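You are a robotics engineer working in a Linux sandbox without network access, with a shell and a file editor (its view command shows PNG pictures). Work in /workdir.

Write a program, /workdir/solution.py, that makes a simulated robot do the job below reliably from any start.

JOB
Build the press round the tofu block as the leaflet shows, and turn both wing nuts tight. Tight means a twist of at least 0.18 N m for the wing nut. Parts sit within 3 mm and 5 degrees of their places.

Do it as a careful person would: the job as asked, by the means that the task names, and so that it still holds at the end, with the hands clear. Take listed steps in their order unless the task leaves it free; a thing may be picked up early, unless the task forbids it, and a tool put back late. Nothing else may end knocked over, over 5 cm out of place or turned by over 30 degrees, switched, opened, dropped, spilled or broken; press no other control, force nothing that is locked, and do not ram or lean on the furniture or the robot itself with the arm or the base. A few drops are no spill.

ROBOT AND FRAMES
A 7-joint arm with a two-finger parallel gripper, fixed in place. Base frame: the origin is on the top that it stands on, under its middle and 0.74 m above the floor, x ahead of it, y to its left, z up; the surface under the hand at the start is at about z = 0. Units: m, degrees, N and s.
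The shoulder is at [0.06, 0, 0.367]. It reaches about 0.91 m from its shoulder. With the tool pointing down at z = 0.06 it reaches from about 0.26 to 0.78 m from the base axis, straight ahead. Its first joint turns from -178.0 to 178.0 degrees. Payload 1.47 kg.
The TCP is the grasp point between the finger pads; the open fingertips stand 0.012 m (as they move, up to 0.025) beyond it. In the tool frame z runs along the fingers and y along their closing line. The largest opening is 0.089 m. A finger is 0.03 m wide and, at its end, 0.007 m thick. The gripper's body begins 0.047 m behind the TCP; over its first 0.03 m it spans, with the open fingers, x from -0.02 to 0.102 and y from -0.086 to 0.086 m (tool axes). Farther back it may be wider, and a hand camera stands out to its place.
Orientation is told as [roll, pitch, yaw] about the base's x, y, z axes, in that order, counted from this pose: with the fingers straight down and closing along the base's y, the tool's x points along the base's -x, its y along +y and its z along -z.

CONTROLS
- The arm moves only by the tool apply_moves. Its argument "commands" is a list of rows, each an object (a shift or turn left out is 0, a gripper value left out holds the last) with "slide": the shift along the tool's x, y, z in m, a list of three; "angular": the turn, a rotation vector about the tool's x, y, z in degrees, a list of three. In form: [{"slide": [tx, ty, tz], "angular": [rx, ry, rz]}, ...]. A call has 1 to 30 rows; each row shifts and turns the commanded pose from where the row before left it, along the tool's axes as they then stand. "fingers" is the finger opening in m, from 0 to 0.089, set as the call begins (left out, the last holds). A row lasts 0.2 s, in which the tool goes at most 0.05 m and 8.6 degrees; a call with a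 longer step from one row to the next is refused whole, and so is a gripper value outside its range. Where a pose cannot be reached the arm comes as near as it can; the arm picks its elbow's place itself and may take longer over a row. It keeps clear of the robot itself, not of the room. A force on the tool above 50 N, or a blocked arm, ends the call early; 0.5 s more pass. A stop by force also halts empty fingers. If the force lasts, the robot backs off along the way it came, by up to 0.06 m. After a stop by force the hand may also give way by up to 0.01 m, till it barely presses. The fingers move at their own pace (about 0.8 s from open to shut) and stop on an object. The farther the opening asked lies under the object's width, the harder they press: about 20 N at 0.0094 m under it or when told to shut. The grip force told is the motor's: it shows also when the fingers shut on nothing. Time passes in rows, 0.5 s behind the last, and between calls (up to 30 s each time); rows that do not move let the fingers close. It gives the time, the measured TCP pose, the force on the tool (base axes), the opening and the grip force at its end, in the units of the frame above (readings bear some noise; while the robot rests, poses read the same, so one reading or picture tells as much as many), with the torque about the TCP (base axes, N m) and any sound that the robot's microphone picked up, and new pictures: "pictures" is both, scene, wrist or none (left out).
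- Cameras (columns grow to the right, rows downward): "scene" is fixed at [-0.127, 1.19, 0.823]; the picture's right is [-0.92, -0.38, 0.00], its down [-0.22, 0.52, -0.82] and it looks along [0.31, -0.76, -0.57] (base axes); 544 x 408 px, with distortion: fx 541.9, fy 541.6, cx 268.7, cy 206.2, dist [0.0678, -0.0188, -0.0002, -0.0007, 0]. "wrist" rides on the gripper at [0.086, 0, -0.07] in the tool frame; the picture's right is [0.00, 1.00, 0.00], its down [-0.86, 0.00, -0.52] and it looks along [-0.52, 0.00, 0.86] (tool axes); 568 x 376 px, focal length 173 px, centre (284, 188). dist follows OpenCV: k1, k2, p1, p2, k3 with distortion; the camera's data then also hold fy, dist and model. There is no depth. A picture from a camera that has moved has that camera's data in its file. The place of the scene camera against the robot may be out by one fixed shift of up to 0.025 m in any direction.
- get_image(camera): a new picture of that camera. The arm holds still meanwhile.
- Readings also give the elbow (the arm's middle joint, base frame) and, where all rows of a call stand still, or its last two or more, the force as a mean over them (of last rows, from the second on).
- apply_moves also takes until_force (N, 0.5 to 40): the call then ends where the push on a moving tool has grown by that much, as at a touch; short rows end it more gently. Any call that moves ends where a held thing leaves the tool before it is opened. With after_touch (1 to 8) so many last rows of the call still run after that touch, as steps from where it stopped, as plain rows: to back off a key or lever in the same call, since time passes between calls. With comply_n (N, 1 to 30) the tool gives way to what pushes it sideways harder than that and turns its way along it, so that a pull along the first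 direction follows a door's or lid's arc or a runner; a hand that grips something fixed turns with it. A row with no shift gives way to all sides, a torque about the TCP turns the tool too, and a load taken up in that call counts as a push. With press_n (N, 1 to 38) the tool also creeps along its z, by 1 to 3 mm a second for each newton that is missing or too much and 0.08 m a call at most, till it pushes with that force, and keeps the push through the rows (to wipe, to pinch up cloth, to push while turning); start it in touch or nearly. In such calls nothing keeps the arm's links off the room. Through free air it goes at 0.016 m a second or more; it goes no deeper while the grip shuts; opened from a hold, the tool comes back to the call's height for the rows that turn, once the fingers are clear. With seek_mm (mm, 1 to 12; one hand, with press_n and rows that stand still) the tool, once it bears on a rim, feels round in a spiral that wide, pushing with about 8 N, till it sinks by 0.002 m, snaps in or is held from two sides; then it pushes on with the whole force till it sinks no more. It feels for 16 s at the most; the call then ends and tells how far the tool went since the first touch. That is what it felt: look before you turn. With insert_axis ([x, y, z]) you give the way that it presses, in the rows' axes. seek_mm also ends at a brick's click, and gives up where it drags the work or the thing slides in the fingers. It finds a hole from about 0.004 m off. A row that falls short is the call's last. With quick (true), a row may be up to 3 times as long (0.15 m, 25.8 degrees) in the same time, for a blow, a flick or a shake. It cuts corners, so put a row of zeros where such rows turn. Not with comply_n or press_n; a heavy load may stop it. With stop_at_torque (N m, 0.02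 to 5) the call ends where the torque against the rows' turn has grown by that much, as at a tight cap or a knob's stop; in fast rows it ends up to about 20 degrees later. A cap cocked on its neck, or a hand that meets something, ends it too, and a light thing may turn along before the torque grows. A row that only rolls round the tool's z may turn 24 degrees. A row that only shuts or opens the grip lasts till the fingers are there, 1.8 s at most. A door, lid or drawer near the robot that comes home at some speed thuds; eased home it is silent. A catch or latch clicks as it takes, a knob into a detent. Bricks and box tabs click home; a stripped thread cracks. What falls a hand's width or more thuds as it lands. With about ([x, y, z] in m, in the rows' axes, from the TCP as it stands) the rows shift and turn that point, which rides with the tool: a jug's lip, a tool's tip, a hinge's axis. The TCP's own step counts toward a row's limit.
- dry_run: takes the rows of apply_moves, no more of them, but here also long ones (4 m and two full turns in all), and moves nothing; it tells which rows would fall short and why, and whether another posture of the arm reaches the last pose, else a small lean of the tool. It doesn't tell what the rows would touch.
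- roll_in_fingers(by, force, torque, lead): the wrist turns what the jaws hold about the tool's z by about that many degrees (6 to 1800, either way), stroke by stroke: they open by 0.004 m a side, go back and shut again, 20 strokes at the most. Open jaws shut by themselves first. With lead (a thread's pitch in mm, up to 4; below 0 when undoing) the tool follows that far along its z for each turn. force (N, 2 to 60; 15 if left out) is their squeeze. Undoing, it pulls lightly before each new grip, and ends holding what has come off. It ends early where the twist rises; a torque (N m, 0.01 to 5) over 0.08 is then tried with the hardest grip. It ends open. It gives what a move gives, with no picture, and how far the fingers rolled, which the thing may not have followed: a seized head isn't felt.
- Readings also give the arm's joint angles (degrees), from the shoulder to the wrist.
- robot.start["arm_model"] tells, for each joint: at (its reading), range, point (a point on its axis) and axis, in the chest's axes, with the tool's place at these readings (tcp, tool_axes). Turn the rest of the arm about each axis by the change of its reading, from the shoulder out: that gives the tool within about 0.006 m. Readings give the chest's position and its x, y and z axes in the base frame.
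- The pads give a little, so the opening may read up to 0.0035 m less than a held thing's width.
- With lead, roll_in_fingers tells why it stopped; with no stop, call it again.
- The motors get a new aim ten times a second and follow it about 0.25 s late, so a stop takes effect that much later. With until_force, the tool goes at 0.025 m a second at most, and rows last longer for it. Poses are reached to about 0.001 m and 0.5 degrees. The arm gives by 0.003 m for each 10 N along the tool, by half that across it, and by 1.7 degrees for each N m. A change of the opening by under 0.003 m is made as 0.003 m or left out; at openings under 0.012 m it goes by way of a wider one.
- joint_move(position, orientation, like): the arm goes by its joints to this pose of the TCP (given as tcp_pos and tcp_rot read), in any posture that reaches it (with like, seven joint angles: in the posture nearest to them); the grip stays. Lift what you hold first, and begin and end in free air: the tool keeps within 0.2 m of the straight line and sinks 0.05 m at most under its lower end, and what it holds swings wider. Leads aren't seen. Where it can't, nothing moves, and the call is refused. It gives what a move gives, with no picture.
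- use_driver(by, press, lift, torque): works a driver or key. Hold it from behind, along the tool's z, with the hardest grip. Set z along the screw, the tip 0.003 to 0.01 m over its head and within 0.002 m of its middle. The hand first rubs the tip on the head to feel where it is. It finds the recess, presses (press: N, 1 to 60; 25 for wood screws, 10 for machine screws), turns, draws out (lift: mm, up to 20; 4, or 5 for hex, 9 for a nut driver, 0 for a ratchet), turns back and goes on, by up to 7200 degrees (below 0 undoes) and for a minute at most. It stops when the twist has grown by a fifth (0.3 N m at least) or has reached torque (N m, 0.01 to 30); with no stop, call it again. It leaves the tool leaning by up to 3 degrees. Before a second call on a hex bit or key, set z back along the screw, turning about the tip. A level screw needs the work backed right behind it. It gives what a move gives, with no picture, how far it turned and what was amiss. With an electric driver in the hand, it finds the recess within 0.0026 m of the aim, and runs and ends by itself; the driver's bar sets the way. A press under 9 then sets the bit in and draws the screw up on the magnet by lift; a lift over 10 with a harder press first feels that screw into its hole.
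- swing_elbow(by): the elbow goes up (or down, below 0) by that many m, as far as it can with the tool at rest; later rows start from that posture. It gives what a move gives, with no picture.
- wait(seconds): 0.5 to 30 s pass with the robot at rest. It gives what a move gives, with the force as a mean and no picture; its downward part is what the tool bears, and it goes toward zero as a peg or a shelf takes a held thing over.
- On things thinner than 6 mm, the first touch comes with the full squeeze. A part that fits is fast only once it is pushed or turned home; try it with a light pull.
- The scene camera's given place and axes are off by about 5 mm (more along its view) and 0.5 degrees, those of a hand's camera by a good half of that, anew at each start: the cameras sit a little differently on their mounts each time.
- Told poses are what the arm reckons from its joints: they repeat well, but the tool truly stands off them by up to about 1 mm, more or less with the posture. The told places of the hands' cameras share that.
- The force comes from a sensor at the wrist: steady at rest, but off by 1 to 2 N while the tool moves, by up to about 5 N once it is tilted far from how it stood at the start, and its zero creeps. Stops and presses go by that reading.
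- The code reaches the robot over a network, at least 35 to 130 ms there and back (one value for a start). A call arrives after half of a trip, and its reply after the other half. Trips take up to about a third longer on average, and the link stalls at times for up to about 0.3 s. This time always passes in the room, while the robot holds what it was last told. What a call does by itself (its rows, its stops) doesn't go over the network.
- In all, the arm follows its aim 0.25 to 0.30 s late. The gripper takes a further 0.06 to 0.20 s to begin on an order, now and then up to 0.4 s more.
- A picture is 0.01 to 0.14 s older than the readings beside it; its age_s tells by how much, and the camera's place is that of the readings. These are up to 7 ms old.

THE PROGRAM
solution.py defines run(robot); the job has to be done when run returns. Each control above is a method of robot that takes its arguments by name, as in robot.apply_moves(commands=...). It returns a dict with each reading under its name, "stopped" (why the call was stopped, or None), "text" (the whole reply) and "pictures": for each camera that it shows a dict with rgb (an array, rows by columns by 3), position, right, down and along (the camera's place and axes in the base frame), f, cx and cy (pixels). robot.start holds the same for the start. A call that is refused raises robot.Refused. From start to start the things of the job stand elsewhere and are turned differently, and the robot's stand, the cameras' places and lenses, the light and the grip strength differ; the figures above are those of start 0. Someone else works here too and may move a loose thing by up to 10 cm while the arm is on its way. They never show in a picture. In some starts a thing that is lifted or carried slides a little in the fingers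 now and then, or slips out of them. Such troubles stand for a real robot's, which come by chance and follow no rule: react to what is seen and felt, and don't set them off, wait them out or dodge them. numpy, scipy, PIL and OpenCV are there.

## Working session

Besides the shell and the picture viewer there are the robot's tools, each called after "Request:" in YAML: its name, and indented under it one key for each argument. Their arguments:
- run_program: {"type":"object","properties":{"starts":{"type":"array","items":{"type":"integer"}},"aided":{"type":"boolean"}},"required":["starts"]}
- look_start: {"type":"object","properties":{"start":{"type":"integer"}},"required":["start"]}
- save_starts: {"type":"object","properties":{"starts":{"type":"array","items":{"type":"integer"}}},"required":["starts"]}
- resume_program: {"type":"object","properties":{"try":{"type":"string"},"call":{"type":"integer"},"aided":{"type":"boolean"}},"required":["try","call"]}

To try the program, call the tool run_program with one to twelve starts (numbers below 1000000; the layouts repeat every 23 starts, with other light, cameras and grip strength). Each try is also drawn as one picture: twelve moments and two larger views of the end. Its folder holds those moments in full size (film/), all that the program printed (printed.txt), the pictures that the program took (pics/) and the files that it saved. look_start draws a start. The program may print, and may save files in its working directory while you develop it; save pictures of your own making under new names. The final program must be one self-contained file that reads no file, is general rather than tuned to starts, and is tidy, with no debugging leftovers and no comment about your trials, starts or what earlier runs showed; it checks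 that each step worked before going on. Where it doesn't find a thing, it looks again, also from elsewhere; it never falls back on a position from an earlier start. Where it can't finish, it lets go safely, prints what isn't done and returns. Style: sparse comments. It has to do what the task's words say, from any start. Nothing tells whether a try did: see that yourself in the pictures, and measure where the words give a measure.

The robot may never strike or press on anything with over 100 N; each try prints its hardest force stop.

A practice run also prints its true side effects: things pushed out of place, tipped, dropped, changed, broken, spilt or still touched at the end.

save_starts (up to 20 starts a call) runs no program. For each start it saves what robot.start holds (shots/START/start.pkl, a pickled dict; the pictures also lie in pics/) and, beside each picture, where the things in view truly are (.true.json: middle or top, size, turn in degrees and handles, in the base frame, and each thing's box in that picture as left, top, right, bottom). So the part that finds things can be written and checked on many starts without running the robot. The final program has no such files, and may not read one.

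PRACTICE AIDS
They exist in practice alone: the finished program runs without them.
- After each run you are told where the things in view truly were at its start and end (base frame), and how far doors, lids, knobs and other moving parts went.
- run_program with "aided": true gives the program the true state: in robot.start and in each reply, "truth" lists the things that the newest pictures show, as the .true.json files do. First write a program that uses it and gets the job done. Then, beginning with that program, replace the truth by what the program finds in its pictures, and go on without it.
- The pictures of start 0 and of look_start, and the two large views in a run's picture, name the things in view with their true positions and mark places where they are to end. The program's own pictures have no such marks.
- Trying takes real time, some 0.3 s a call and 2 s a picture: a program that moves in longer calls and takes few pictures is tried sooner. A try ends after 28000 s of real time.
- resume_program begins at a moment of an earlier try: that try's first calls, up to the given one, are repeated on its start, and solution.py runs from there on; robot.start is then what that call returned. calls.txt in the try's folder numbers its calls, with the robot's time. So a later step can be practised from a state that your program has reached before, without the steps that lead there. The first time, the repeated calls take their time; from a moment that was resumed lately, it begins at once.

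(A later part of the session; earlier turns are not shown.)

```bash
cd /workdir; cat src/e_bench.py src/f_plan.py src/g_eyes.py
```

```text
# ---------------------------------------------------------------- what lies where

SURE = 0.3


class Thing:
    def __init__(self, kind, pose):
        self.kind, self.pose, self.failed_grasps = kind, pose, []

    def __iter__(self):
        return iter((self.kind, self.pose))

    top = property(lambda self: self.pose(self.kind.corners)[:, 2].max())


class Bench:
    def __init__(self, base):
        self.base = Thing(BASE, base)
        self.boards, self.fixtures, self.loose, self.seated = [], [Thing(ROBOT_STAND, Pose())], [], []

    def things(self, but=None):
        return [t for t in [self.base] + self.fixtures + self.loose + self.seated if t is not but]

    def floor(self, points):
        """The height of the table, board or base plate under the points."""
        level = np.zeros(np.shape(points)[:-1])
        for kind, pose in self.boards + [self.base]:
            size = kind.pieces[0].max(0)
            level = np.where(np.all(np.abs(pose.inv()(points))[..., :2] < size[:2], axis=-1), size[2], level)
        return level

    def move_base(self, pose):
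        for thing in self.seated:
            thing.pose = pose @ self.base.pose.inv() @ thing.pose
        self.base.pose = pose

    def find_surroundings(self, views):
        def best(kind, found):
            return max((fit(kind, pose, views_of(pose.p, views, 4, 0.15), slack=FLAT, reaches=(12, 9, 6, 4, 3, 2))
                        for _, pose in itertools.islice(apart(found, 0.03, 5), 25)),
                       key=lambda result: result[1], default=(None, 0))

        middle = self.base.pose.p
        for kind in RACK, BOARD:
            pose, score = best(kind, sightings(kind, kind.rests, views, middle, 0.5))
            self.boards += [Thing(kind, pose)] * int(score > SURE)
        facing = [(middle + turn(Z, yaw) @ (0.3 * Y), [(turn(Z, yaw), 1)]) for yaw in range(0, 360, 6)]
        pose, score = best(LEAFLET, [s for spot, rests in facing
                                     for s in sightings(LEAFLET, rests, views_of(spot, views, 4, 0.15), spot, 0.1)])
        self.fixtures += [Thing(LEAFLET, pose)] * int(score > SURE)

    def read_rack(self, rack, views):
        """Finds which way round the rack lies, and the sides that stand in its holders."""
        ways = []
        for pose in (rack @ Pose(R=turn(Z, yaw)) for yaw in range(0, 360, 90)):
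            holders = Thing(HOLDERS, pose)
            sides = [Thing(kind, kind.resting(pose @ seat(*at), at[2] * MM)) for kind, at in RACK_SLOTS]
            fits = [self.settle(*side, views_of(side.pose.p, views), [holders] + [s for s in sides if s is not side])
                    for side in sides]
            seen = [Thing(side.kind, place) for side, (score, place) in zip(sides, fits) if score > SURE]
            ways.append((sum(score for score, _ in fits), holders, seen))
        _, holders, seen = max(ways, key=lambda way: way[0])
        self.fixtures.append(holders)
        self.loose += seen

    def settle(self, kind, pose, views, others):
        """Fits a loose thing to the pictures, lying flat or across an edge. Returns how sure that is, and the pose."""
        level = self.floor(pose.p)
        levels = np.unique(self.floor(pose(kind.corners * 1.15)))
        slack = (20, 20, 1, 8, 8, 30) if kind is NUT and pose.tilt > 45 else FLAT
        shifts = [0 * X] + [sign * 7 * MM * unit(np.cross(Z, pose.x)) for sign in SIGNS if kind.radius > 0.05]
        fits = [fit(kind, kind.resting(pose, level).shifted(shift), views, others, slack) for shift in shifts]
        fits += [fit(kind, kind.resting(pose, other), views, others, slack) for other in levels if other != level]
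        pose, score = max(fits, key=lambda result: result[1])
        if len(levels) > 1:
            leaning, better = fit(kind, pose, views, others, (20, 20, 4, 8, 8, 30), (6, 6, 4, 3, 2, 2))
            if better > score + 0.05:
                pose, score = leaning, better
        return score * np.sqrt(np.clip(colour_contrast(kind, pose, views) / 0.45, 0, 1)), pose

    def candidates(self, kind, views, spots, radius, but=None, tries=8):
        """Scored poses for things of a kind near the spots, best first."""
        others = self.things(but)

        def vacant(pose):
            return all(other.distance(place.inv()(pose.p[None]))[0] > 2 * MM for other, place in others)

        found = [(score, pose) for spot in spots for score, pose in
                 sightings(kind, kind.rests, views_of(spot, views), [*spot[:2], self.floor(spot)], radius)]
        likely = itertools.islice((pose for _, pose in apart(found, kind.radius / 2, 25) if vacant(pose)), tries)
        fitted = [self.settle(kind, pose, views_of(pose.p, views), others) for pose in likely]
        return list(apart([item for item in fitted if item[0] > SURE and vacant(item[1])], 0.8 * kind.radius))

    def free_seats(self, kind):
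        taken = [self.base.pose.inv() @ thing.pose for thing in self.seated if thing.kind is kind]
        return [seat for seat in SEATS[kind] if all(seat.distance(other) > 0.02 for other in taken)]

    def missing(self, kind):
        return len(SEATS[kind]) - sum(thing.kind is kind for thing in self.loose + self.seated)

    def take_stock(self, views):
        """Looks for the parts that aren't accounted for: on the boards first, then farther round them."""
        grid = level_grid(self.base.pose.p, 0, 0.12, 7).reshape(-1, 3)
        distance = np.min([np.linalg.norm(grid - pose.p, axis=1) for _, pose in self.boards + [self.base]], axis=0)
        for reach, sure in (0.22, 0.5), (0.4, 0.4):
            for kind in filter(self.missing, SEATS):
                found = self.candidates(kind, views, grid[distance < reach], 0.06, tries=14 * self.missing(kind))
                self.loose += [Thing(kind, pose) for score, pose in found[:self.missing(kind)] if score > sure]


# ---------------------------------------------------------------- choosing grasps

CRUISE = 0.21
WRIST_SKIN = unit(np.vstack([box(1, 1, 1), np.eye(3), -np.eye(3)])) * 0.065


def overhead(tool, z=CRUISE):
    """The pose at the travelling height from which the tool comes down to a pose."""
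    return Pose(around_shoulder(heading(tool.p - SHOULDER), min(reach_of(tool.p), 0.66), max(z, tool.p[2])), tool.R)


class Room:
    """The things on the bench as upright blocks, to keep the hand clear of them."""

    def __init__(self, bench, but=None):
        self.bench, self.blocks = bench, []
        self.slopes = [thing for thing in bench.fixtures if thing.kind is LEAFLET]
        for kind, pose in bench.things(but):
            for piece in [] if kind is LEAFLET else [kind.corners] if kind is NUT else kind.pieces:
                middle, size, yaw = cv2.minAreaRect(np.float32(pose(piece)[:, :2]))
                top = Pose([*middle, pose(piece)[:, 2].max()], turn(Z, yaw))
                self.blocks.append((top.inv(), np.array([*size, 0]) / 2))

    def gap(self, points, enough=0.015):
        """The least distance of the points from any thing, up to enough."""
        low, high = points.min(0), points.max(0)
        for frame, half in self.blocks:
            if np.linalg.norm(frame((low + high) / 2)[:2]) < np.linalg.norm((high - low)[:2]) / 2 + half.sum() + enough:
                local = frame(points[points[:, 2] < enough - frame.p[2]])
                local[:, :2] = np.abs(local[:, :2])
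                enough = np.linalg.norm(np.maximum(local - half, 0), axis=1).min(initial=enough)
        return min([enough] + [kind.distance(pose.inv()(points)).min() - 5 * MM for kind, pose in self.slopes])

    def cost(self, tool, *openings):
        """How awkward a pose of the hand is; infinite where it can't be taken."""
        joints, strain = posture(tool)
        if strain >= 1 or reach_of(tool.p - 0.33 * tool.z) > max(0.52, reach_of(tool.p) + 0.13):
            return np.inf
        wrist = WRIST_SKIN - WRIST[0] * Z - WRIST[1] * turn(Z, -joints[6])[:, 0]
        points = tool(np.vstack([finger_skin(round(opening / MM)) for opening in openings] + [HOUSING, wrist]))
        low = points[points[:, 2] < 0.012]
        gap = self.gap(points)
        if gap < 1.5 * MM or np.any(low[:, 2] < self.bench.floor(low) - 0.5 * MM):
            return np.inf
        return 2 * strain ** 6 + (4 * MM / gap) ** 1.5


class Grasp:
    """A pose of the tool on a part, in the part's frame. stops: how often the part has to be put down after it."""

    def __init__(self, tool, width, play, cost, stops=0):
        self.tool, self.width, self.opening, self.cost, self.stops = tool, width * MM, (width + play) * MM, cost, stops


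def pinch(point, camera_side, width, depth, pitch=0, lean=0):
    """The tool with its fingertips depth mm beyond a point, at an opening of width mm."""
    R = pointing_down(point, camera_side).R @ turn(X, lean) @ turn(Y, pitch)
    return Pose(point - R[:, 2] * (fingertip(width * MM) - depth * MM), R)


@functools.cache
def upright_grasps(kind):
    def family(width, play, depths, pitches=(0,), shifts=(0,), leans=(0,), sides=(0, 180), extra=0.0):
        for side, depth, pitch, shift, lean in itertools.product(sides, depths, pitches, shifts, leans):
            cost = extra + (pitch / 25) ** 2 + abs(shift) / 25 + abs(lean) / 5 + (depths[0] - depth) / 8
            point = kind.high * Z + turn(Z, side) @ X * shift * MM
            askew = kind is NUT and (pitch, shift) != (0, 0)
            yield Grasp(pinch(point, side, width, depth, pitch, lean), width, play, cost, int(askew))

    if kind is TOFU:
        return [*family(54, 14, (28, 20), (0, -10, 10, -20, 20, 30), (0, -10, 10)),
                *family(54, 10, (18, 13), (0, -15, 15), leans=(-6, 6, -12, 12, -18, 18))]
    if kind is LONG_SIDE:
        return [*family(10, 12, (14,), (0, -12, 12), (0, -15, 15))]
    if kind is SHORT_SIDE:
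        return [*family(10, 10, (10,), (-20, 20, -26, 26), (0, -4, 4, -8, 8))]
    if kind is LID:
        return [*family(26, 14, (18, 13), (0, -15, 15, -30, 30)),
                *family(56, 14, (18, 13), (0, -15, 15, -30, 30), sides=(90, 270), extra=0.5)]
    if kind is BAR:
        return [*family(30, 14, (13, 10), (0, -10, 10), (0, -15, 15, -30, 30))]
    if kind is COLLAR:
        return [*family(24, 12, (10,), shifts=(0, -7, 7), sides=range(0, 360, 15)),
                *family(24, 12, (8,), (-10, 10), sides=range(0, 360, 15), extra=0.5)]
    return [*family(42, 12, (13, 9), (0, -15, 15), (0, -8, 8))]


def lying_grasps(kind, pose, floor):
    """Grasps from above on a part that isn't upright, rated by how squarely the two pads meet it."""
    surface = pose(kind.surface)
    bottom, top = surface[:, 2].min(), surface[:, 2].max()
    deepest = {NUT: 0, COLLAR: bottom + 6 * MM}.get(kind, 0.4 * bottom + 0.6 * top - 4 * MM)
    for yaw, shift in itertools.product(range(0, 360, 15), (0, -8, 8, -13, 13, -18, 18)):
        side = yaw + heading(pose.z if pose.tilt < 150 else pose.x)
        frame = Pose(pose.p * [1, 1, 0], turn(Z, side)) @ Pose(shift * MM * X)
        local = frame.inv()(surface)
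        within = local[np.abs(local[:, 0]) < 14.5 * MM]
        low, high = within[:, 1].min() / MM, within[:, 1].max() / MM
        level = max(deepest, floor(frame(box(16, (low - 13, low, high, high + 13), (0,)))).max())
        within = within[within[:, 2] > level + MM]
        if high - low > 78 or len(within) < 10:
            continue
        near, far = (within[y > y.max() - 0.7 * MM][:, ::2] for y in (within[:, 1], -within[:, 1]))
        width = np.ptp(within[:, 1]) / MM
        skew = np.degrees(np.arctan2(np.linalg.norm(near.mean(0) - far.mean(0)) / MM, width))
        off_pad = np.abs([near[:, 0].mean(), far[:, 0].mean()]).max() / (12 * MM)
        if kind in (NUT, COLLAR):
            stands = yaw in ((0,) if kind is NUT else (0, 180)) and local[:, 0].min() < -18 * MM
        else:
            stands = yaw % 90 == 0
        if skew < 32:
            tool = pinch(frame((low + high) / 2 * MM * Y + level * Z), side, width, 0)
            yield Grasp(pose.inv() @ tool, width, 10, (skew / 15) ** 2 + off_pad ** 4 + abs(shift) / 50, 2 - stands)


LEVEL = 30
REVERSIBLE = TOFU, BAR, COLLAR
RIGHTS_ITSELF = {NUT: 32, COLLAR: 40, TOFU: 48, BAR: 50}  # the tilt from which it falls upright


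def right_way_up(kind, pose):
    return pose @ Pose(R=UPSIDE_DOWN) if kind in REVERSIBLE and pose.z[2] < 0 else pose


def nearest_twin(kind, pose, like):
    """Of the poses in which a part looks the same, the one most like another."""
    turns = range(0, 360, 1 if kind is COLLAR else 180)
    return min((pose @ Pose(R=turn(Z, yaw)) for yaw in turns), key=like.angle)


class Planner:
    """Finds how to take a part so that it gets to one of its seats, if need be by way of a stop on the bench."""
    STOP = 12

    def __init__(self, bench, thing):
        self.bench, self.kind, self.room = bench, thing.kind, Room(bench, thing)
        self.best_seat = functools.cache(self._best_seat)

    def _best_seat(self, grasp):
        """The cost and the pose of the easiest free seat for a part held so."""
        turns = range(0, 360, 15 if self.kind in (COLLAR, NUT) else 180)
        stroke = [Pose(R=turn(Z, yaw)) @ grasp.tool for yaw in ((0, -90, -180) if self.kind is NUT else (0,))]
        poses = [seat @ Pose(R=turn(Z, yaw)) for seat in self.bench.free_seats(self.kind) for yaw in turns]
        costs = [max(self.room.cost(self.bench.base.pose @ pose @ tool, grasp.opening) for tool in stroke)
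                 for pose in poses]
        return min(costs), poses[np.argmin(costs)]

    def direct(self, grasp):
        return not grasp.stops and self.best_seat(grasp)[0] < self.STOP

    def spots(self):
        """Level, empty places on and between the boards, at an easy reach."""
        corners = np.vstack([pose(kind.corners) for kind, pose in self.bench.boards + [self.bench.base]])
        area = cv2.convexHull(np.float32(corners[:, :2]))
        around = box(1, 1, (0,)) / MM * (0.7 * self.kind.radius + 0.015)
        scored = []
        for spot in level_grid(self.bench.base.pose.p, 0, 0.025, 24).reshape(-1, 3):
            levels = self.bench.floor(spot + around)
            if cv2.pointPolygonTest(area, spot[:2], False) > 0 and levels.min() == levels.max() < 0.02:
                gap = self.room.gap(spot[None], 0.15) - self.kind.radius
                scored += [(gap - abs(reach_of(spot) - 0.36) / 2, Pose(spot + levels[0] * Z))] * int(gap > 0.01)
        return [pose.p for _, pose in itertools.islice(apart(scored, 0.06), 3)]

    def best_grasp(self, pose, bias=lambda tool: 0):
        """The cost and the grasp that is best for the part at a pose."""
        choice = upright_grasps(self.kind) if pose.tilt < LEVEL else lying_grasps(self.kind, pose, self.bench.floor)
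        best, chosen = np.inf, None
        for cost, grasp in sorted(((g.cost + g.stops * self.STOP + bias(pose @ g.tool), g) for g in choice), key=first):
            if cost < best:
                cost += self.room.cost(pose @ grasp.tool, grasp.width, grasp.opening)
            if cost < best and not grasp.stops:
                cost += min(self.best_seat(grasp)[0], self.STOP)
            if cost < best:
                best, chosen = cost, grasp
        return best, chosen

    def stop(self, grasp, pose):
        """How to put down a part that was taken at a pose, and how it will then rest."""
        def tipped(up, tilt):
            return turn(np.cross(up, Z), angle_between(up, Z) - tilt) @ pose.R

        if pose.tilt < LEVEL:
            ways = [(0, tipped(pose.z, 0), tipped(pose.z, 0))]
        else:
            ways = [(self.STOP, tipped(pose.z, 90), tipped(pose.z, 90)), (2 * self.STOP, pose.R, pose.R)]
            for up in [] if grasp.stops > 1 else [pose.z, -pose.z] if self.kind in REVERSIBLE else [pose.z]:
                ways += [(tilt / 10, tipped(up, tilt), tipped(up, 0))
                         for tilt in range(RIGHTS_ITSELF.get(self.kind, 0), 0, -4)[:5]]
        options = []
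        for spot, yaw, (cost, put, rest) in itertools.product(self.spots, range(0, 360, 15), ways):
            put, rest = (self.kind.resting(Pose(spot, turn(Z, yaw) @ R), spot[2]) for R in (put, rest))
            tool = put.shifted(2 * MM * Z) @ grasp.tool
            options.append((cost + self.room.cost(tool, grasp.opening), put, rest))
        best, chosen = np.inf, None
        for cost, put, rest in sorted(options, key=first)[:20]:
            cost += self.room.cost(overhead(put @ grasp.tool), grasp.opening)
            if cost < best:
                cost += self.best_grasp(right_way_up(self.kind, rest))[0]
                best, chosen = min((best, chosen), (cost, (put, rest)), key=first)
        if chosen is None:
            raise Failed(f"there is no place to put the {self.kind.name} down")
        return chosen


# ---------------------------------------------------------------- getting about and looking

class Scout:
    """Moves the hand through free air, and keeps the model of the bench up to date from its camera."""

    def __init__(self, robot):
        self.robot, self.arm, self.mount, self.bench = robot, Arm(robot), Pose(), None

    def room(self):
        return Room(self.bench or Bench(Pose(-X)))

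    def look(self):
        picture = self.robot.get_image(camera="wrist")["pictures"]["wrist"]
        u, _, v = np.linalg.svd(np.stack([picture[axis] for axis in ("right", "down", "along")], 1))
        return View(picture, Pose(picture["position"], u @ v) @ self.mount, self.arm.pose, self.arm.opening)

    def outline(self):
        """Points all over the hand, in the tool's frame."""
        return np.vstack([finger_skin(round(self.arm.opening / MM)), HOUSING])[::3]

    def aloft(self, tool):
        return overhead(tool, 0.185 - (self.outline() @ tool.R[2]).min())

    def rise(self):
        arm, top = self.arm, self.aloft(self.arm.aim)
        if arm.aim.p[2] < top.p[2] - 0.01:
            clear = arm.aim.at_height(max(arm.aim.p[2], top.p[2] - 0.08))
            arm.follow(steps(arm.aim, clear, 0.02) + steps(clear, top, 0.02))

    def travel(self, goal, *then, inertia=0.3):
        """Goes to a pose over the top of everything, in a posture that also suits the poses that come next."""
        arm, above, room, outline = self.arm, self.aloft(goal), self.room(), self.outline()

        def risk(route):
            tools = [tool_at(q) for a, b in zip(route, route[1:]) for q in np.linspace(a, b, 14)[1:-1]]
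            tight = max(0.012 - room.gap(tool(outline), 0.012) for tool in tools)
            wide = max(min(tool.p[2] - 0.33, reach_of(tool.p) - 0.5) for tool in tools)
            low = min(arm.aim.p[2], above.p[2]) - 0.02 - min(tool.p[2] for tool in tools)
            return 10 * tight + max(wide, 0) + max(low, 0)

        self.rise()
        stations = [above, goal, *then]
        path = [above] + [tool for a, b in zip(stations, stations[1:]) for tool in steps(a, b, 0.06, 50)]
        routes = joint_routes(arm.joints, posture_for(path, arm.joints, inertia))
        route = next(routes)
        for joints in (min([route, *routes], key=risk) if risk(route) else route)[1:]:
            arm.swing_to(joints)
        if goal.distance(above) > MM:
            arm.move(goal, 0.025)

    def look_at(self, spot, side, height=0.25):
        """A view from above a spot, with the camera turned by about side degrees from outward."""
        room, azimuth = self.room(), np.clip(heading(spot - SHOULDER), -125, 90)
        options = []
        for radius, yaw in itertools.product(np.arange(0.22, 0.67, 0.04), side + np.arange(-60, 61, 30)):
            camera = around_shoulder(azimuth, radius, height)
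            tool = pointing_down(camera - turn(Z, azimuth + yaw) @ X * 0.05, azimuth + yaw)
            options.append((room.cost(tool, WIDE_OPEN) + abs(radius - reach_of(spot)) * 20 + abs(yaw - side) / 90, tool))
        self.travel(min(options, key=first)[1])
        return self.look()

    def sweep(self, side):
        """Views of the whole table, from an arc round the robot."""
        self.rise()
        self.arm.grip(WIDE_OPEN)
        azimuths, views = range(90, -121, -35), []
        for azimuth in azimuths if heading(self.arm.aim.p - SHOULDER) > -15 else azimuths[::-1]:
            self.travel(pointing_down(around_shoulder(azimuth, 0.36, 0.32), azimuth + side) @ Pose(R=turn(Y, 12)))
            views.append(self.look())
        return views

    def study_base(self, guess):
        """Looks at the base from several sides, which also tells how the camera sits on its mount."""
        azimuth, views = heading(guess.p - SHOULDER), []
        across = azimuth + (heading(guess.y) - azimuth + 90) % 180 - 90
        for side in sorted([azimuth - 100, azimuth + 100], key=lambda s: -abs(s - across)) + [across]:
            self.travel(pointing_down(guess.p + 0.19 * Z, side))
            views.append(self.look())
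        base, _, score = calibrate(guess, views)
        if score > 0.4:
            self.arm.move(self.arm.aim.at_height(0.19).shifted(base.p - guess.p), fingers=0.04)
            self.arm.move(self.arm.aim.at_height(0.11), 0.02)
            base, self.mount, _ = calibrate(base, views + [self.look()])
            self.bench = Bench(base)

    def survey(self):
        views = []
        for side in 70, -70:
            views += self.sweep(side)
            for _, guess in itertools.islice(apart([s for view in views for s in base_sightings(view)], 0.05), 2):
                self.study_base(guess)
                if self.bench:
                    for view in views:
                        view.camera = view.camera @ self.mount
                    return self.survey_boards(views)
        raise Failed("the base of the press wasn't found")

    def survey_boards(self, views):
        self.bench.find_surroundings(views)
        self.rise()
        self.arm.grip(WIDE_OPEN)
        for kind, pose in self.bench.boards:
            aside = 0.07 * unit(np.cross(Z, pose.p - SHOULDER))
            views += [self.look_at(pose.p + sign * aside, sign * 70) for sign in SIGNS]
            if kind is RACK:
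                self.bench.read_rack(pose, views)
        self.bench.take_stock(views)

    def locate_base(self, view, hidden_by=()):
        bench, others = self.bench, [*self.bench.seated, *hidden_by]
        pose, score = fit(BASE, bench.base.pose.at_height(0), [view], others, FLAT, (4, 3, 2, 2))
        if score < SURE:
            views = [self.look_at(bench.base.pose.p, side, 0.28) for side in (-80, 80)]
            guesses = [apart([s for view in views for s in base_sightings(view)], 0.01, 5),
                       apart(sightings(BASE, BASE.rests, views, bench.base.pose.p, 0.12), 0.01, 5)]
            pose, score = max((fit(BASE, guess, views, (), FLAT, (12, 9, 6, 4, 3, 2, 2))
                               for some in guesses for _, guess in itertools.islice(some, 15)), key=lambda r: r[1])
            if score < SURE:
                raise Failed("the base isn't where it was")
        bench.move_base(pose)
        return score

    def recognise(self, thing, views):
        """Brings a loose part's pose up to date."""
        kind, bench, others = thing.kind, self.bench, self.bench.things(thing)
        found = [bench.settle(kind, thing.pose, views, others)]
        if bench.floor(thing.pose.p) > 0.02:
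            found.append(fit(kind, thing.pose, views, others, (10, 10, 2, 4, 4, 20))[::-1])
        if kind is NUT or max(found, key=first)[0] < 0.5:
            found += bench.candidates(kind, views, [thing.pose.p], 0.02, but=thing)
        score, pose = max(found, key=first)
        if score < SURE:
            raise Lost(f"the {kind.name} isn't where it was")
        thing.pose = nearest_twin(kind, right_way_up(kind, pose), thing.pose)
        return score

    def find_again(self, thing, spots):
        """Looks round the spots for a part that isn't where it was."""
        bench = self.bench
        bench.loose.remove(thing)
        self.rise()
        self.arm.grip(WIDE_OPEN)
        for spot in spots:
            views = [self.look_at(spot, side) for side in (-80, 80)]
            found = bench.candidates(thing.kind, views, level_grid(spot, 0, 0.09, 1).reshape(-1, 3), 0.05, tries=16)
            if found and found[0][0] > 0.45:
                thing.pose = right_way_up(thing.kind, found[0][1])
                bench.loose.append(thing)
                return

    def next_part(self, kind):
        for side in -70, 70, 0, None:
            parts = [thing for thing in self.bench.loose if thing.kind is kind]
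            if parts:
                return min(parts, key=lambda thing: (len(thing.failed_grasps), thing.pose.distance(self.bench.base.pose)))
            if side is not None:
                self.bench.take_stock(self.sweep(side) + [self.look_at(pose.p, side) for _, pose in self.bench.boards])
        raise Failed(f"the {kind.name} wasn't found")
```

```bash
cd /workdir; cat dev/trace.py dev/sm.sh dev/lg.sh dev/rv.py dev/sub.py mk.sh; ls dev runs
```

```text
import time as _t, traceback as _tb
_B=[None]; _V=[]; _depth=[0]
def _fmt(a):
    if isinstance(a,Pose): return show(a)
    if isinstance(a,Thing): return f'{getattr(a.kind,"name","?")} {show(a.pose)}'
    if isinstance(a,Kind): return a.name
    if isinstance(a,(float,np.floating)): return f'{a:.4g}'
    if isinstance(a,(int,str,bool,np.ndarray,np.bool_,type(None))): return str(a)
    if isinstance(a,tuple): return '('+', '.join(map(_fmt,a))+')'
    return '.'
_N={'tofu':'tofu block','lid':'press lid','bar':'press bar','collar':'black collar','wing nut':'wing nut','long side':'long mould side','short side':'short mould side','base':'tofu press base'}
_LAST={}
def _tr(th):
    T=[t for t in _LAST.get('truth') or [] if t['name']==_N.get(th.kind.name)]
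    if not T: return ''
    t=min(T,key=lambda t:np.linalg.norm(th.pose.p-t['centre']))
    return f" TRUE d {((th.pose.p-t['centre'])*1000).round(1)} yaw {t['yaw']} tilt {t['tilt']}"
def _wrap(cls,name):
    f=getattr(cls,name)
    def g(self,*a,**k):
        _B[0]=self; ind=' '*_depth[0]; short=name in('recognise','inspect_grip','sight','confirm','locate_base')
        if not short: log(ind+'>',name,*[_fmt(x) for x in a],f'call {_LAST["n"]}')
        _depth[0]+=1
        try: r=f(self,*a,**k)
        except Exception as e: log(ind+'!',name,repr(e)[:200]); raise
        finally: _depth[0]-=1
        if name in('recognise',): log(ind+'=',name,_fmt(r),_fmt(a[0]),_tr(a[0]),f'v{len(_V)-1}')
        if name=='confirm': log(ind+'=',name,_fmt(r),show(self.bench.base.pose.inv()@a[0].pose),_tr(a[0]),f'v{len(_V)-1}')
        if name=='inspect_grip': log(ind+'=',name,_fmt(r),'vs grasp',show(self.grasp.tool@self.in_hand),_tr(self.held),f'v{len(_V)-1}')
        if name in('sight','locate_base'): log(ind+'=',name,_fmt(r),show(self.bench.base.pose),_tr(self.bench.base))
        if name in('survey_boards','find_again'):
            for t in self.bench.loose: log(ind+'   ',_fmt(t))
        if _V and name in('recognise','inspect_grip','sight','confirm'): _V[-1]['after']=_state(self)
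        return r
    setattr(cls,name,g)
def _state(s): return s.bench and [(t.kind.name,t.pose.p,t.pose.R,t is getattr(s,'held',None)) for t in [s.bench.base]+s.bench.loose+s.bench.seated]
for _c in (Scout,)+tuple(Builder.__mro__[:-2]):
    for _n in list(_c.__dict__):
        if callable(_c.__dict__[_n]) and _n not in('__init__','look','rise','room','outline','aloft','aim_at','check_grip','next_part','holding','height_over'): _wrap(_c,_n)
_look=Scout.look
def _lk(s):
    v=_look(s); h=getattr(s,'in_hand',None)
    _V.append(dict(png=cv2.imencode('.png',v.rgb)[1],f=v.focal,c=v.middle+0.5,cam=(v.camera.p,v.camera.R),tool=(v.tool.p,v.tool.R),w=v.opening,before=_state(s),in_hand=h and (h.p,h.R),truth=_LAST.get('truth'))); return v
Scout.look=_lk
class _R:
    def __init__(s,r): s.r=r; s.start=r.start; s.Refused=r.Refused; _LAST['n']=0
    def __getattr__(s,n):
        def f(**k):
            _LAST['n']+=1
            try: r=getattr(s.r,n)(**k)
            except s.Refused as e: _LAST['n']-=1; log('   refused',n,e,np.round(k.get('like',0))); raise
            if n=='get_image': _LAST['truth']=r.get('truth')
            if n=='joint_move': log(' '*_depth[0]+'  j',_LAST['n'],'t',r['clock'],(np.array(r['tcp_pos'])*1000).round(),np.round(k['like']),np.round(np.subtract(r['joint angles'],k['like'])),'w',round(r['gripper_width']*1000,1),'g',r['gripper_force'],(r['stopped'] or '')[:60],*[l for l in r['text'].split('\n') if 'heard' in l])
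            if n=='apply_moves':
                c=k['commands']; o={a:round(b,4) if isinstance(b,float) else b for a,b in k.items() if a!='commands'}
                extra=[l for l in r['text'].split('\n') if 'sound' in l.lower() or 'heard' in l.lower() or 'note' in l.lower()]
                log(' '*_depth[0]+'  m',_LAST['n'],len(c),(np.sum([x['slide'] for x in c],0)*1000).round(1),o,'t',r['clock'],(np.array(r['tcp_pos'])*1000).round(1),r['tcp_rot'],'w',round(r['gripper_width']*1000,1),'g',r['gripper_force'],'F',r['ft_force'],'T',r['ft_torque'],(r['stopped'] or '')[:60],*extra)
            return r
        return f
_run=run
def run(robot):
    t=_t.process_time()
    try: _run(_R(robot))
    except Exception: print(_tb.format_exc()[-900:])
    print('cpu',round(_t.process_time()-t),'pics',len(_V),'clock',_B[0].arm.reply['clock'])
    pickle.dump(_V,open('views.pkl','wb'))
#!/bin/bash
# summary of a run's log
grep -v '^ *[mj] ' /workdir/runs/$1*/log.txt | grep -v '> travel\|> let_go\|> lower\|> look_at\|= sight\|> line_up\|> take\|> squeeze' | grep -v '^ \{4,\}[a-z].* rpy'| sed 's/  */ /g; s/\[ /[/g; s/\. / /g; s/\.\]/]/g; s/ \]/]/g' | cut -c1-150
#!/bin/bash
# lg.sh run from to
awk -v a=$2 -v b=$3 '{ if ($1=="m"||$1=="j") n=$2; else if ($(NF-1)=="call") n=$NF; if (n>=a && n<=b) print }' /workdir/runs/$1*/log.txt | sed 's/^ *//; s/  */ /g; s/, /,/g' | cut -c1-${4:-230}
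from v import *
BYNAME={k.name:k for k in list(SEATS)+[BASE]}
def rviews(run): return pickle.load(open(sorted(glob.glob(f'/workdir/runs/{run}*/views.pkl'))[0] if '_' not in run else f'/workdir/runs/{run.replace("_","_start")}/views.pkl','rb'))
def mk(x): return View(dict(rgb=cv2.imdecode(x['png'],1),f=x['f'],cx=x['c'][0],cy=x['c'][1]),Pose(*x['cam']),Pose(*x['tool']),x['w'])
def items(x,key='after'): return [(BYNAME[n],Pose(p,R)) for n,p,R,h in x.get(key) or x['before'] or []]
if __name__=='__main__':
    ims=[]; sc=float(sys.argv[1])
    for a in sys.argv[2:]:
        if not a.lstrip('-').isdigit() or a.startswith('0') and len(a)>1: V=rviews(a); continue
        x=V[abs(int(a))]; im=draw(mk(x),[] if a[0]=='-' else items(x),sc); cv2.putText(im,a,(3,18),0,0.6,(0,0,255),2); ims.append(im)
    cv2.imwrite('/workdir/tmp/n.png',tile(ims,1 if len(ims)==1 else 2 if len(ims)<=4 or sc>1 else 3))
def sub(f,a,b):
    f='/workdir/'+f; s=open(f).read(); assert s.count(a)==1,(f,a,s.count(a)); open(f,'w').write(s.replace(a,b))
def cut(f,a,b,new):
    "replace from marker a up to (not including) marker b"
    f='/workdir/'+f; s=open(f).read(); assert s.count(a)==1,(f,a,s.count(a)); i=s.index(a); j=s.index(b,i+1) if b else len(s); open(f,'w').write(s[:i]+new+s[j:])
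#!/bin/bash
cd /workdir; if [ $# -eq 0 ]; then cat src/*.py > solution.py; else cat src/*.py dev/common.py "$@" > solution.py; fi; python3 -c "exec(open('solution.py').read())"
dev:
ba.py
cal.pkl
cal1.npy
common.py
e1.py
e2.py
e3.py
e4.py
e5.py
e6.py
e7.py
e8.py
leaf.py
lg.sh
lib0.py
lib1.py
m1.py
m2.py
nuts.pkl
par.sh
rv.py
sm.sh
sub.py
t1.py
t10.py
t11.py
t12.py
t13.py
t14.py
t15.py
t16.py
t17.py
t18.py
t19.py
t2.py
t20.py
t3.py
t4.py
t5.py
t6.py
t7.py
t8.py
t9.py
trace.py
u.py
v.py
x0.py

runs:
003_start1
004_start1
005_start1
006_start0
006_start2
006_start5
006_start7
007_start1
007_start10
007_start11
007_start12
007_start13
007_start3
007_start4
007_start6
007_start8
007_start9
008_start14
008_start15
008_start16
008_start17
008_start18
008_start19
008_start20
008_start21
008_start22
009_start7
010_start7
011_start9
012_start15
013_start9
014_start15
014_start19
014_start22
015_start9
```

```bash
cd /workdir; dev/sm.sh 015 | tail -40; ls runs/015_start9 runs/015_start9/film; cat dev/common.py
```

```text
 = locate_base 0.5777 [282.6 300.9 -0] rpy [-0 0 73.8] TRUE d [-0.4 -0.1 -70] yaw -106.0 tilt 0
 = inspect_grip 0.8324 vs grasp [0.2 -0.4 -0.7] rpy [0.1 -0.3 -0.3] TRUE d [-0.1 0.4 -0.7] yaw -106.0 tilt 0 v31
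 = locate_base 0.5644 [282.7 301 -0] rpy [-0 0 74] TRUE d [-0.3 0 -70] yaw -106.0 tilt 0
 > insert [0 36 51] rpy [0 0 180] call 122
 = confirm 0.8436 [0.4 36.7 51.6] rpy [-1 0.2 179.9] TRUE d [-0.4 1.6 0.6] yaw -106.0 tilt 0 v32
> mount_part short side call 131
 > approach short side [348.6 601.5 37] rpy [0 -0 -89.9]  call 131
 = recognise 0.8497 short side [347.7 602.1 37] rpy [0 -0 -90.1] TRUE d [-1.3 1.1 0] yaw -90.0 tilt 0 v33
 = recognise 0.8765 short side [347.8 601.9 37] rpy [0 -0 -90] TRUE d [-1.2 0.9 -0] yaw -90.0 tilt 0 v34
 = inspect_grip 0.9471 vs grasp [-0.1 -0.4 0.1] rpy [0 1.6 -0.2] TRUE d [-0.8 1.1 0] yaw -90.0 tilt 1 v35
 > present_grasp call 142
 refused joint_move it found no way there; nothing moved [62 -22 9 150 153 -52 -78]
 refused joint_move it found no way there; nothing moved [62 -22 4 150 84 -7 -58]
 refused joint_move it found no way there; nothing moved [62 -22 9 150 153 -52 -78]
 = inspect_grip 0.6424 vs grasp [2.4 -0.7 -1.5] rpy [0.1 0.8 0] TRUE d [0.7 0.1 4.5] yaw 164.0 tilt 4 v36
 = locate_base 0.6029 [282.2 301.8 -0] rpy [-0 0 73.8] TRUE d [-0.8 0.8 -70] yaw -106.0 tilt 0
 = inspect_grip 0.6043 vs grasp [1.8 -0.5 -2.7] rpy [0.1 1.2 0.2] TRUE d [1.5 -0 3.6] yaw 164.0 tilt 4 v37
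 = locate_base 0.6585 [282.6 301.4 0] rpy [-0 0 73.8] TRUE d [-0.4 0.4 -70] yaw -106.0 tilt 0
 > insert [52 0 55] rpy [0 0 90] call 153
 ! insert Failed("the short side didn't go in")
 > recover short side [297.5 351 114.6] rpy [0.2 0.1 163.9]   [0.3486 0.6015 0.037] call 331
 > put_down  call 331
 > present_grasp call 331
 refused joint_move it found no way there; nothing moved [-33 -22 19 150 -155 -52 46]
 refused joint_move it found no way there; nothing moved [8 -22 23 150 -4 -52 -13]
 = inspect_grip 0.8441 vs grasp [0.8 -0.3 -4.5] rpy [0.1 2 0.1] TRUE d [0.1 1.4 1.8] yaw -77.0 tilt 2 v38
 > approach short side [423.7 601.3 37] rpy [0 -0 -90.2]  call 343
 = recognise 0.9028 short side [422.6 601.9 37] rpy [0 -0 -90.1] TRUE d [-1.4 0.9 0] yaw -90.0 tilt 0 v39
 = recognise 0.8594 short side [422.8 601.8 37] rpy [0 -0 -90] TRUE d [-1.2 0.8 -0] yaw -90.0 tilt 0 v40
 = inspect_grip 0.9388 vs grasp [0.1 -0.2 0.5] rpy [-0 1.8 -0.2] TRUE d [-0.6 1.2 0.7] yaw -90.0 tilt 0 v41
 > present_grasp call 354
 > put_down  call 354
 > present_grasp call 354
 ! put_down Failed('there is no place to put the short side down')
 > recover short side [422.4 602.2 53.7] rpy [-0 2 -90]   [0.4237 0.6013 0.037] call 354
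 > put_down  call 354
 > present_grasp call 354
 ! put_down Failed('there is no place to put the short side down')
 ! recover Failed('there is no place to put the short side down')
! mount_part Failed('there is no place to put the short side down')
runs/015_start9:
calls.txt
film
film.png
log.txt
pics
printed.txt
solution.py
views.pkl

runs/015_start9/film:
00_0s.png
01_26s.png
02_49s.png
03_85s.png
04_111s.png
05_139s.png
06_175s.png
07_218s.png
08_272s.png
09_319s.png
10_396s.png
11_474s.png

import pickle
np.set_printoptions(suppress=True,linewidth=200,precision=4)
def show(p): return f"{(p.p*1000).round(1)} rpy {Rotation.from_matrix(p.R).as_euler('xyz',degrees=True).round(1)}"
TRUTH={}
def note(r):
    t=r.get('truth') or []
    for n in set(x['name'] for x in t):
        new=[x for x in t if x['name']==n]
        old=[o for o in TRUTH.get(n,[]) if all(np.linalg.norm(np.subtract(o['centre'],x['centre']))>0.005 for x in new)]
        TRUTH[n]=(new+old)[:2 if n in('wing nut','black collar') or 'side' in n else 1]
LOG=open('log.txt','w') if __name__!='__main__' else None
def log(*a): print(*a,file=LOG,flush=True)
```

View /workdir/start0/pics/000_scene.png

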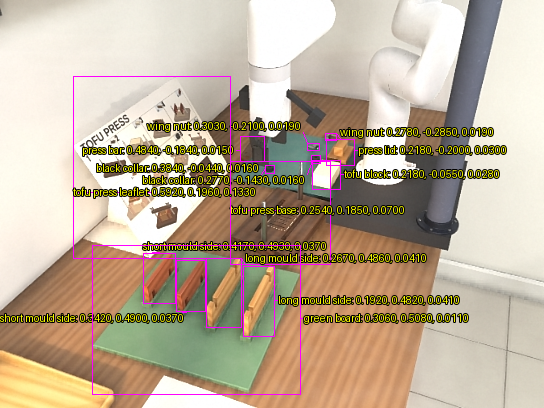

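```bash
cd /workdir/dev; export OMP_NUM_THREADS=1 OPENBLAS_NUM_THREADS=1; cat v.py | head -60; python3 rv.py 1.5 015 35 36 37 -37
```

```text
import sys,glob,pickle,json
exec(''.join(open(f).read() for f in sorted(glob.glob('/workdir/src/*.py'))))
from u import load,loadpic,tile
np.set_printoptions(suppress=True,linewidth=200,precision=4)
def draw(view,items,scale=3,crop=None,others=(),gamma=0.7):
    im=cv2.resize((255*(view.rgb[:,:,::-1]/255.)**gamma).astype(np.uint8)*1,None,fx=scale,fy=scale,interpolation=cv2.INTER_CUBIC)
    cs,_=cv2.findContours(cv2.resize(view.clear,None,fx=scale,fy=scale),cv2.RETR_LIST,cv2.CHAIN_APPROX_SIMPLE); cv2.drawContours(im,cs,-1,(255,128,0),1)
    allp=[]
    for solid,pose in items:
        e=Edges(view,solid,pose,[o for o in list(items)+list(others) if o[1] is not pose],2)
        for p,a in zip(e.pixels,e.agreement()):
            q=(p+0.5)*scale-0.5; allp.append(q)
            cv2.circle(im,tuple((q*16).astype(int)),20,(0,int(255*a),int(255*(1-a))),-1,cv2.LINE_AA,4)
    if crop and allp:
        c=(np.min(allp,0)+np.max(allp,0))/2; im=cv2.getRectSubPix(im,(crop,crop) if np.isscalar(crop) else crop,tuple(c.round()))
    return im
def show(p): return f"{(p.p*1000).round(1)} rpy {Rotation.from_matrix(p.R).as_euler('xyz',degrees=True).round(1)}"
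def data(s):
    return pickle.load(open(sorted(glob.glob(f'/workdir/runs/*_start{s}/data.pkl'))[-1],'rb'))
def told(c):
    U,_,V=np.linalg.svd(np.stack([c['right'],c['down'],c['along']],1)); return Pose(c['position'],U@V)
def cal(s):
    c=pickle.load(open('/workdir/dev/cal.pkl','rb'))[s]; return Pose(c[0],c[1]),Pose(c[2],c[3])
def views(s,tag,d=None):
    d=d or data(s); B,seat=cal(s)
    return [View(x['pic'],told(x['pic'])@seat,Pose(x['p'],x['R']),x['w']) for x in d['D'] if x['tag'] in ([tag] if isinstance(tag,str) else tag)]
NAMES={'tofu':'tofu block','lid':'press lid','bar':'press bar','collar':'black collar','nut':'wing nut','long side':'long mould side','short side':'short mould side','base':'tofu press base','green':'green board','teal':'teal board','leaflet':'tofu press leaflet'}
BOARDS=[RACK,BOARD]
KINDS={BASE:['tofu press base'],BOARDS[0]:['green board'],BOARDS[1]:['teal board'],LEAFLET:['tofu press leaflet'],TOFU:['tofu block'],LONG_SIDE:['long mould side'],SHORT_SIDE:['short mould side'],LID:['press lid'],BAR:['press bar'],COLLAR:['black collar'],NUT:['wing nut']}
def truths(d,k): return [t for n in KINDS[k] for t in d['truth'][n]]
def err(d,k,P): return min(np.linalg.norm((P.p-t['centre'])[:2]) for t in truths(d,k))*1000
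cv2.setNumThreads(1)
```

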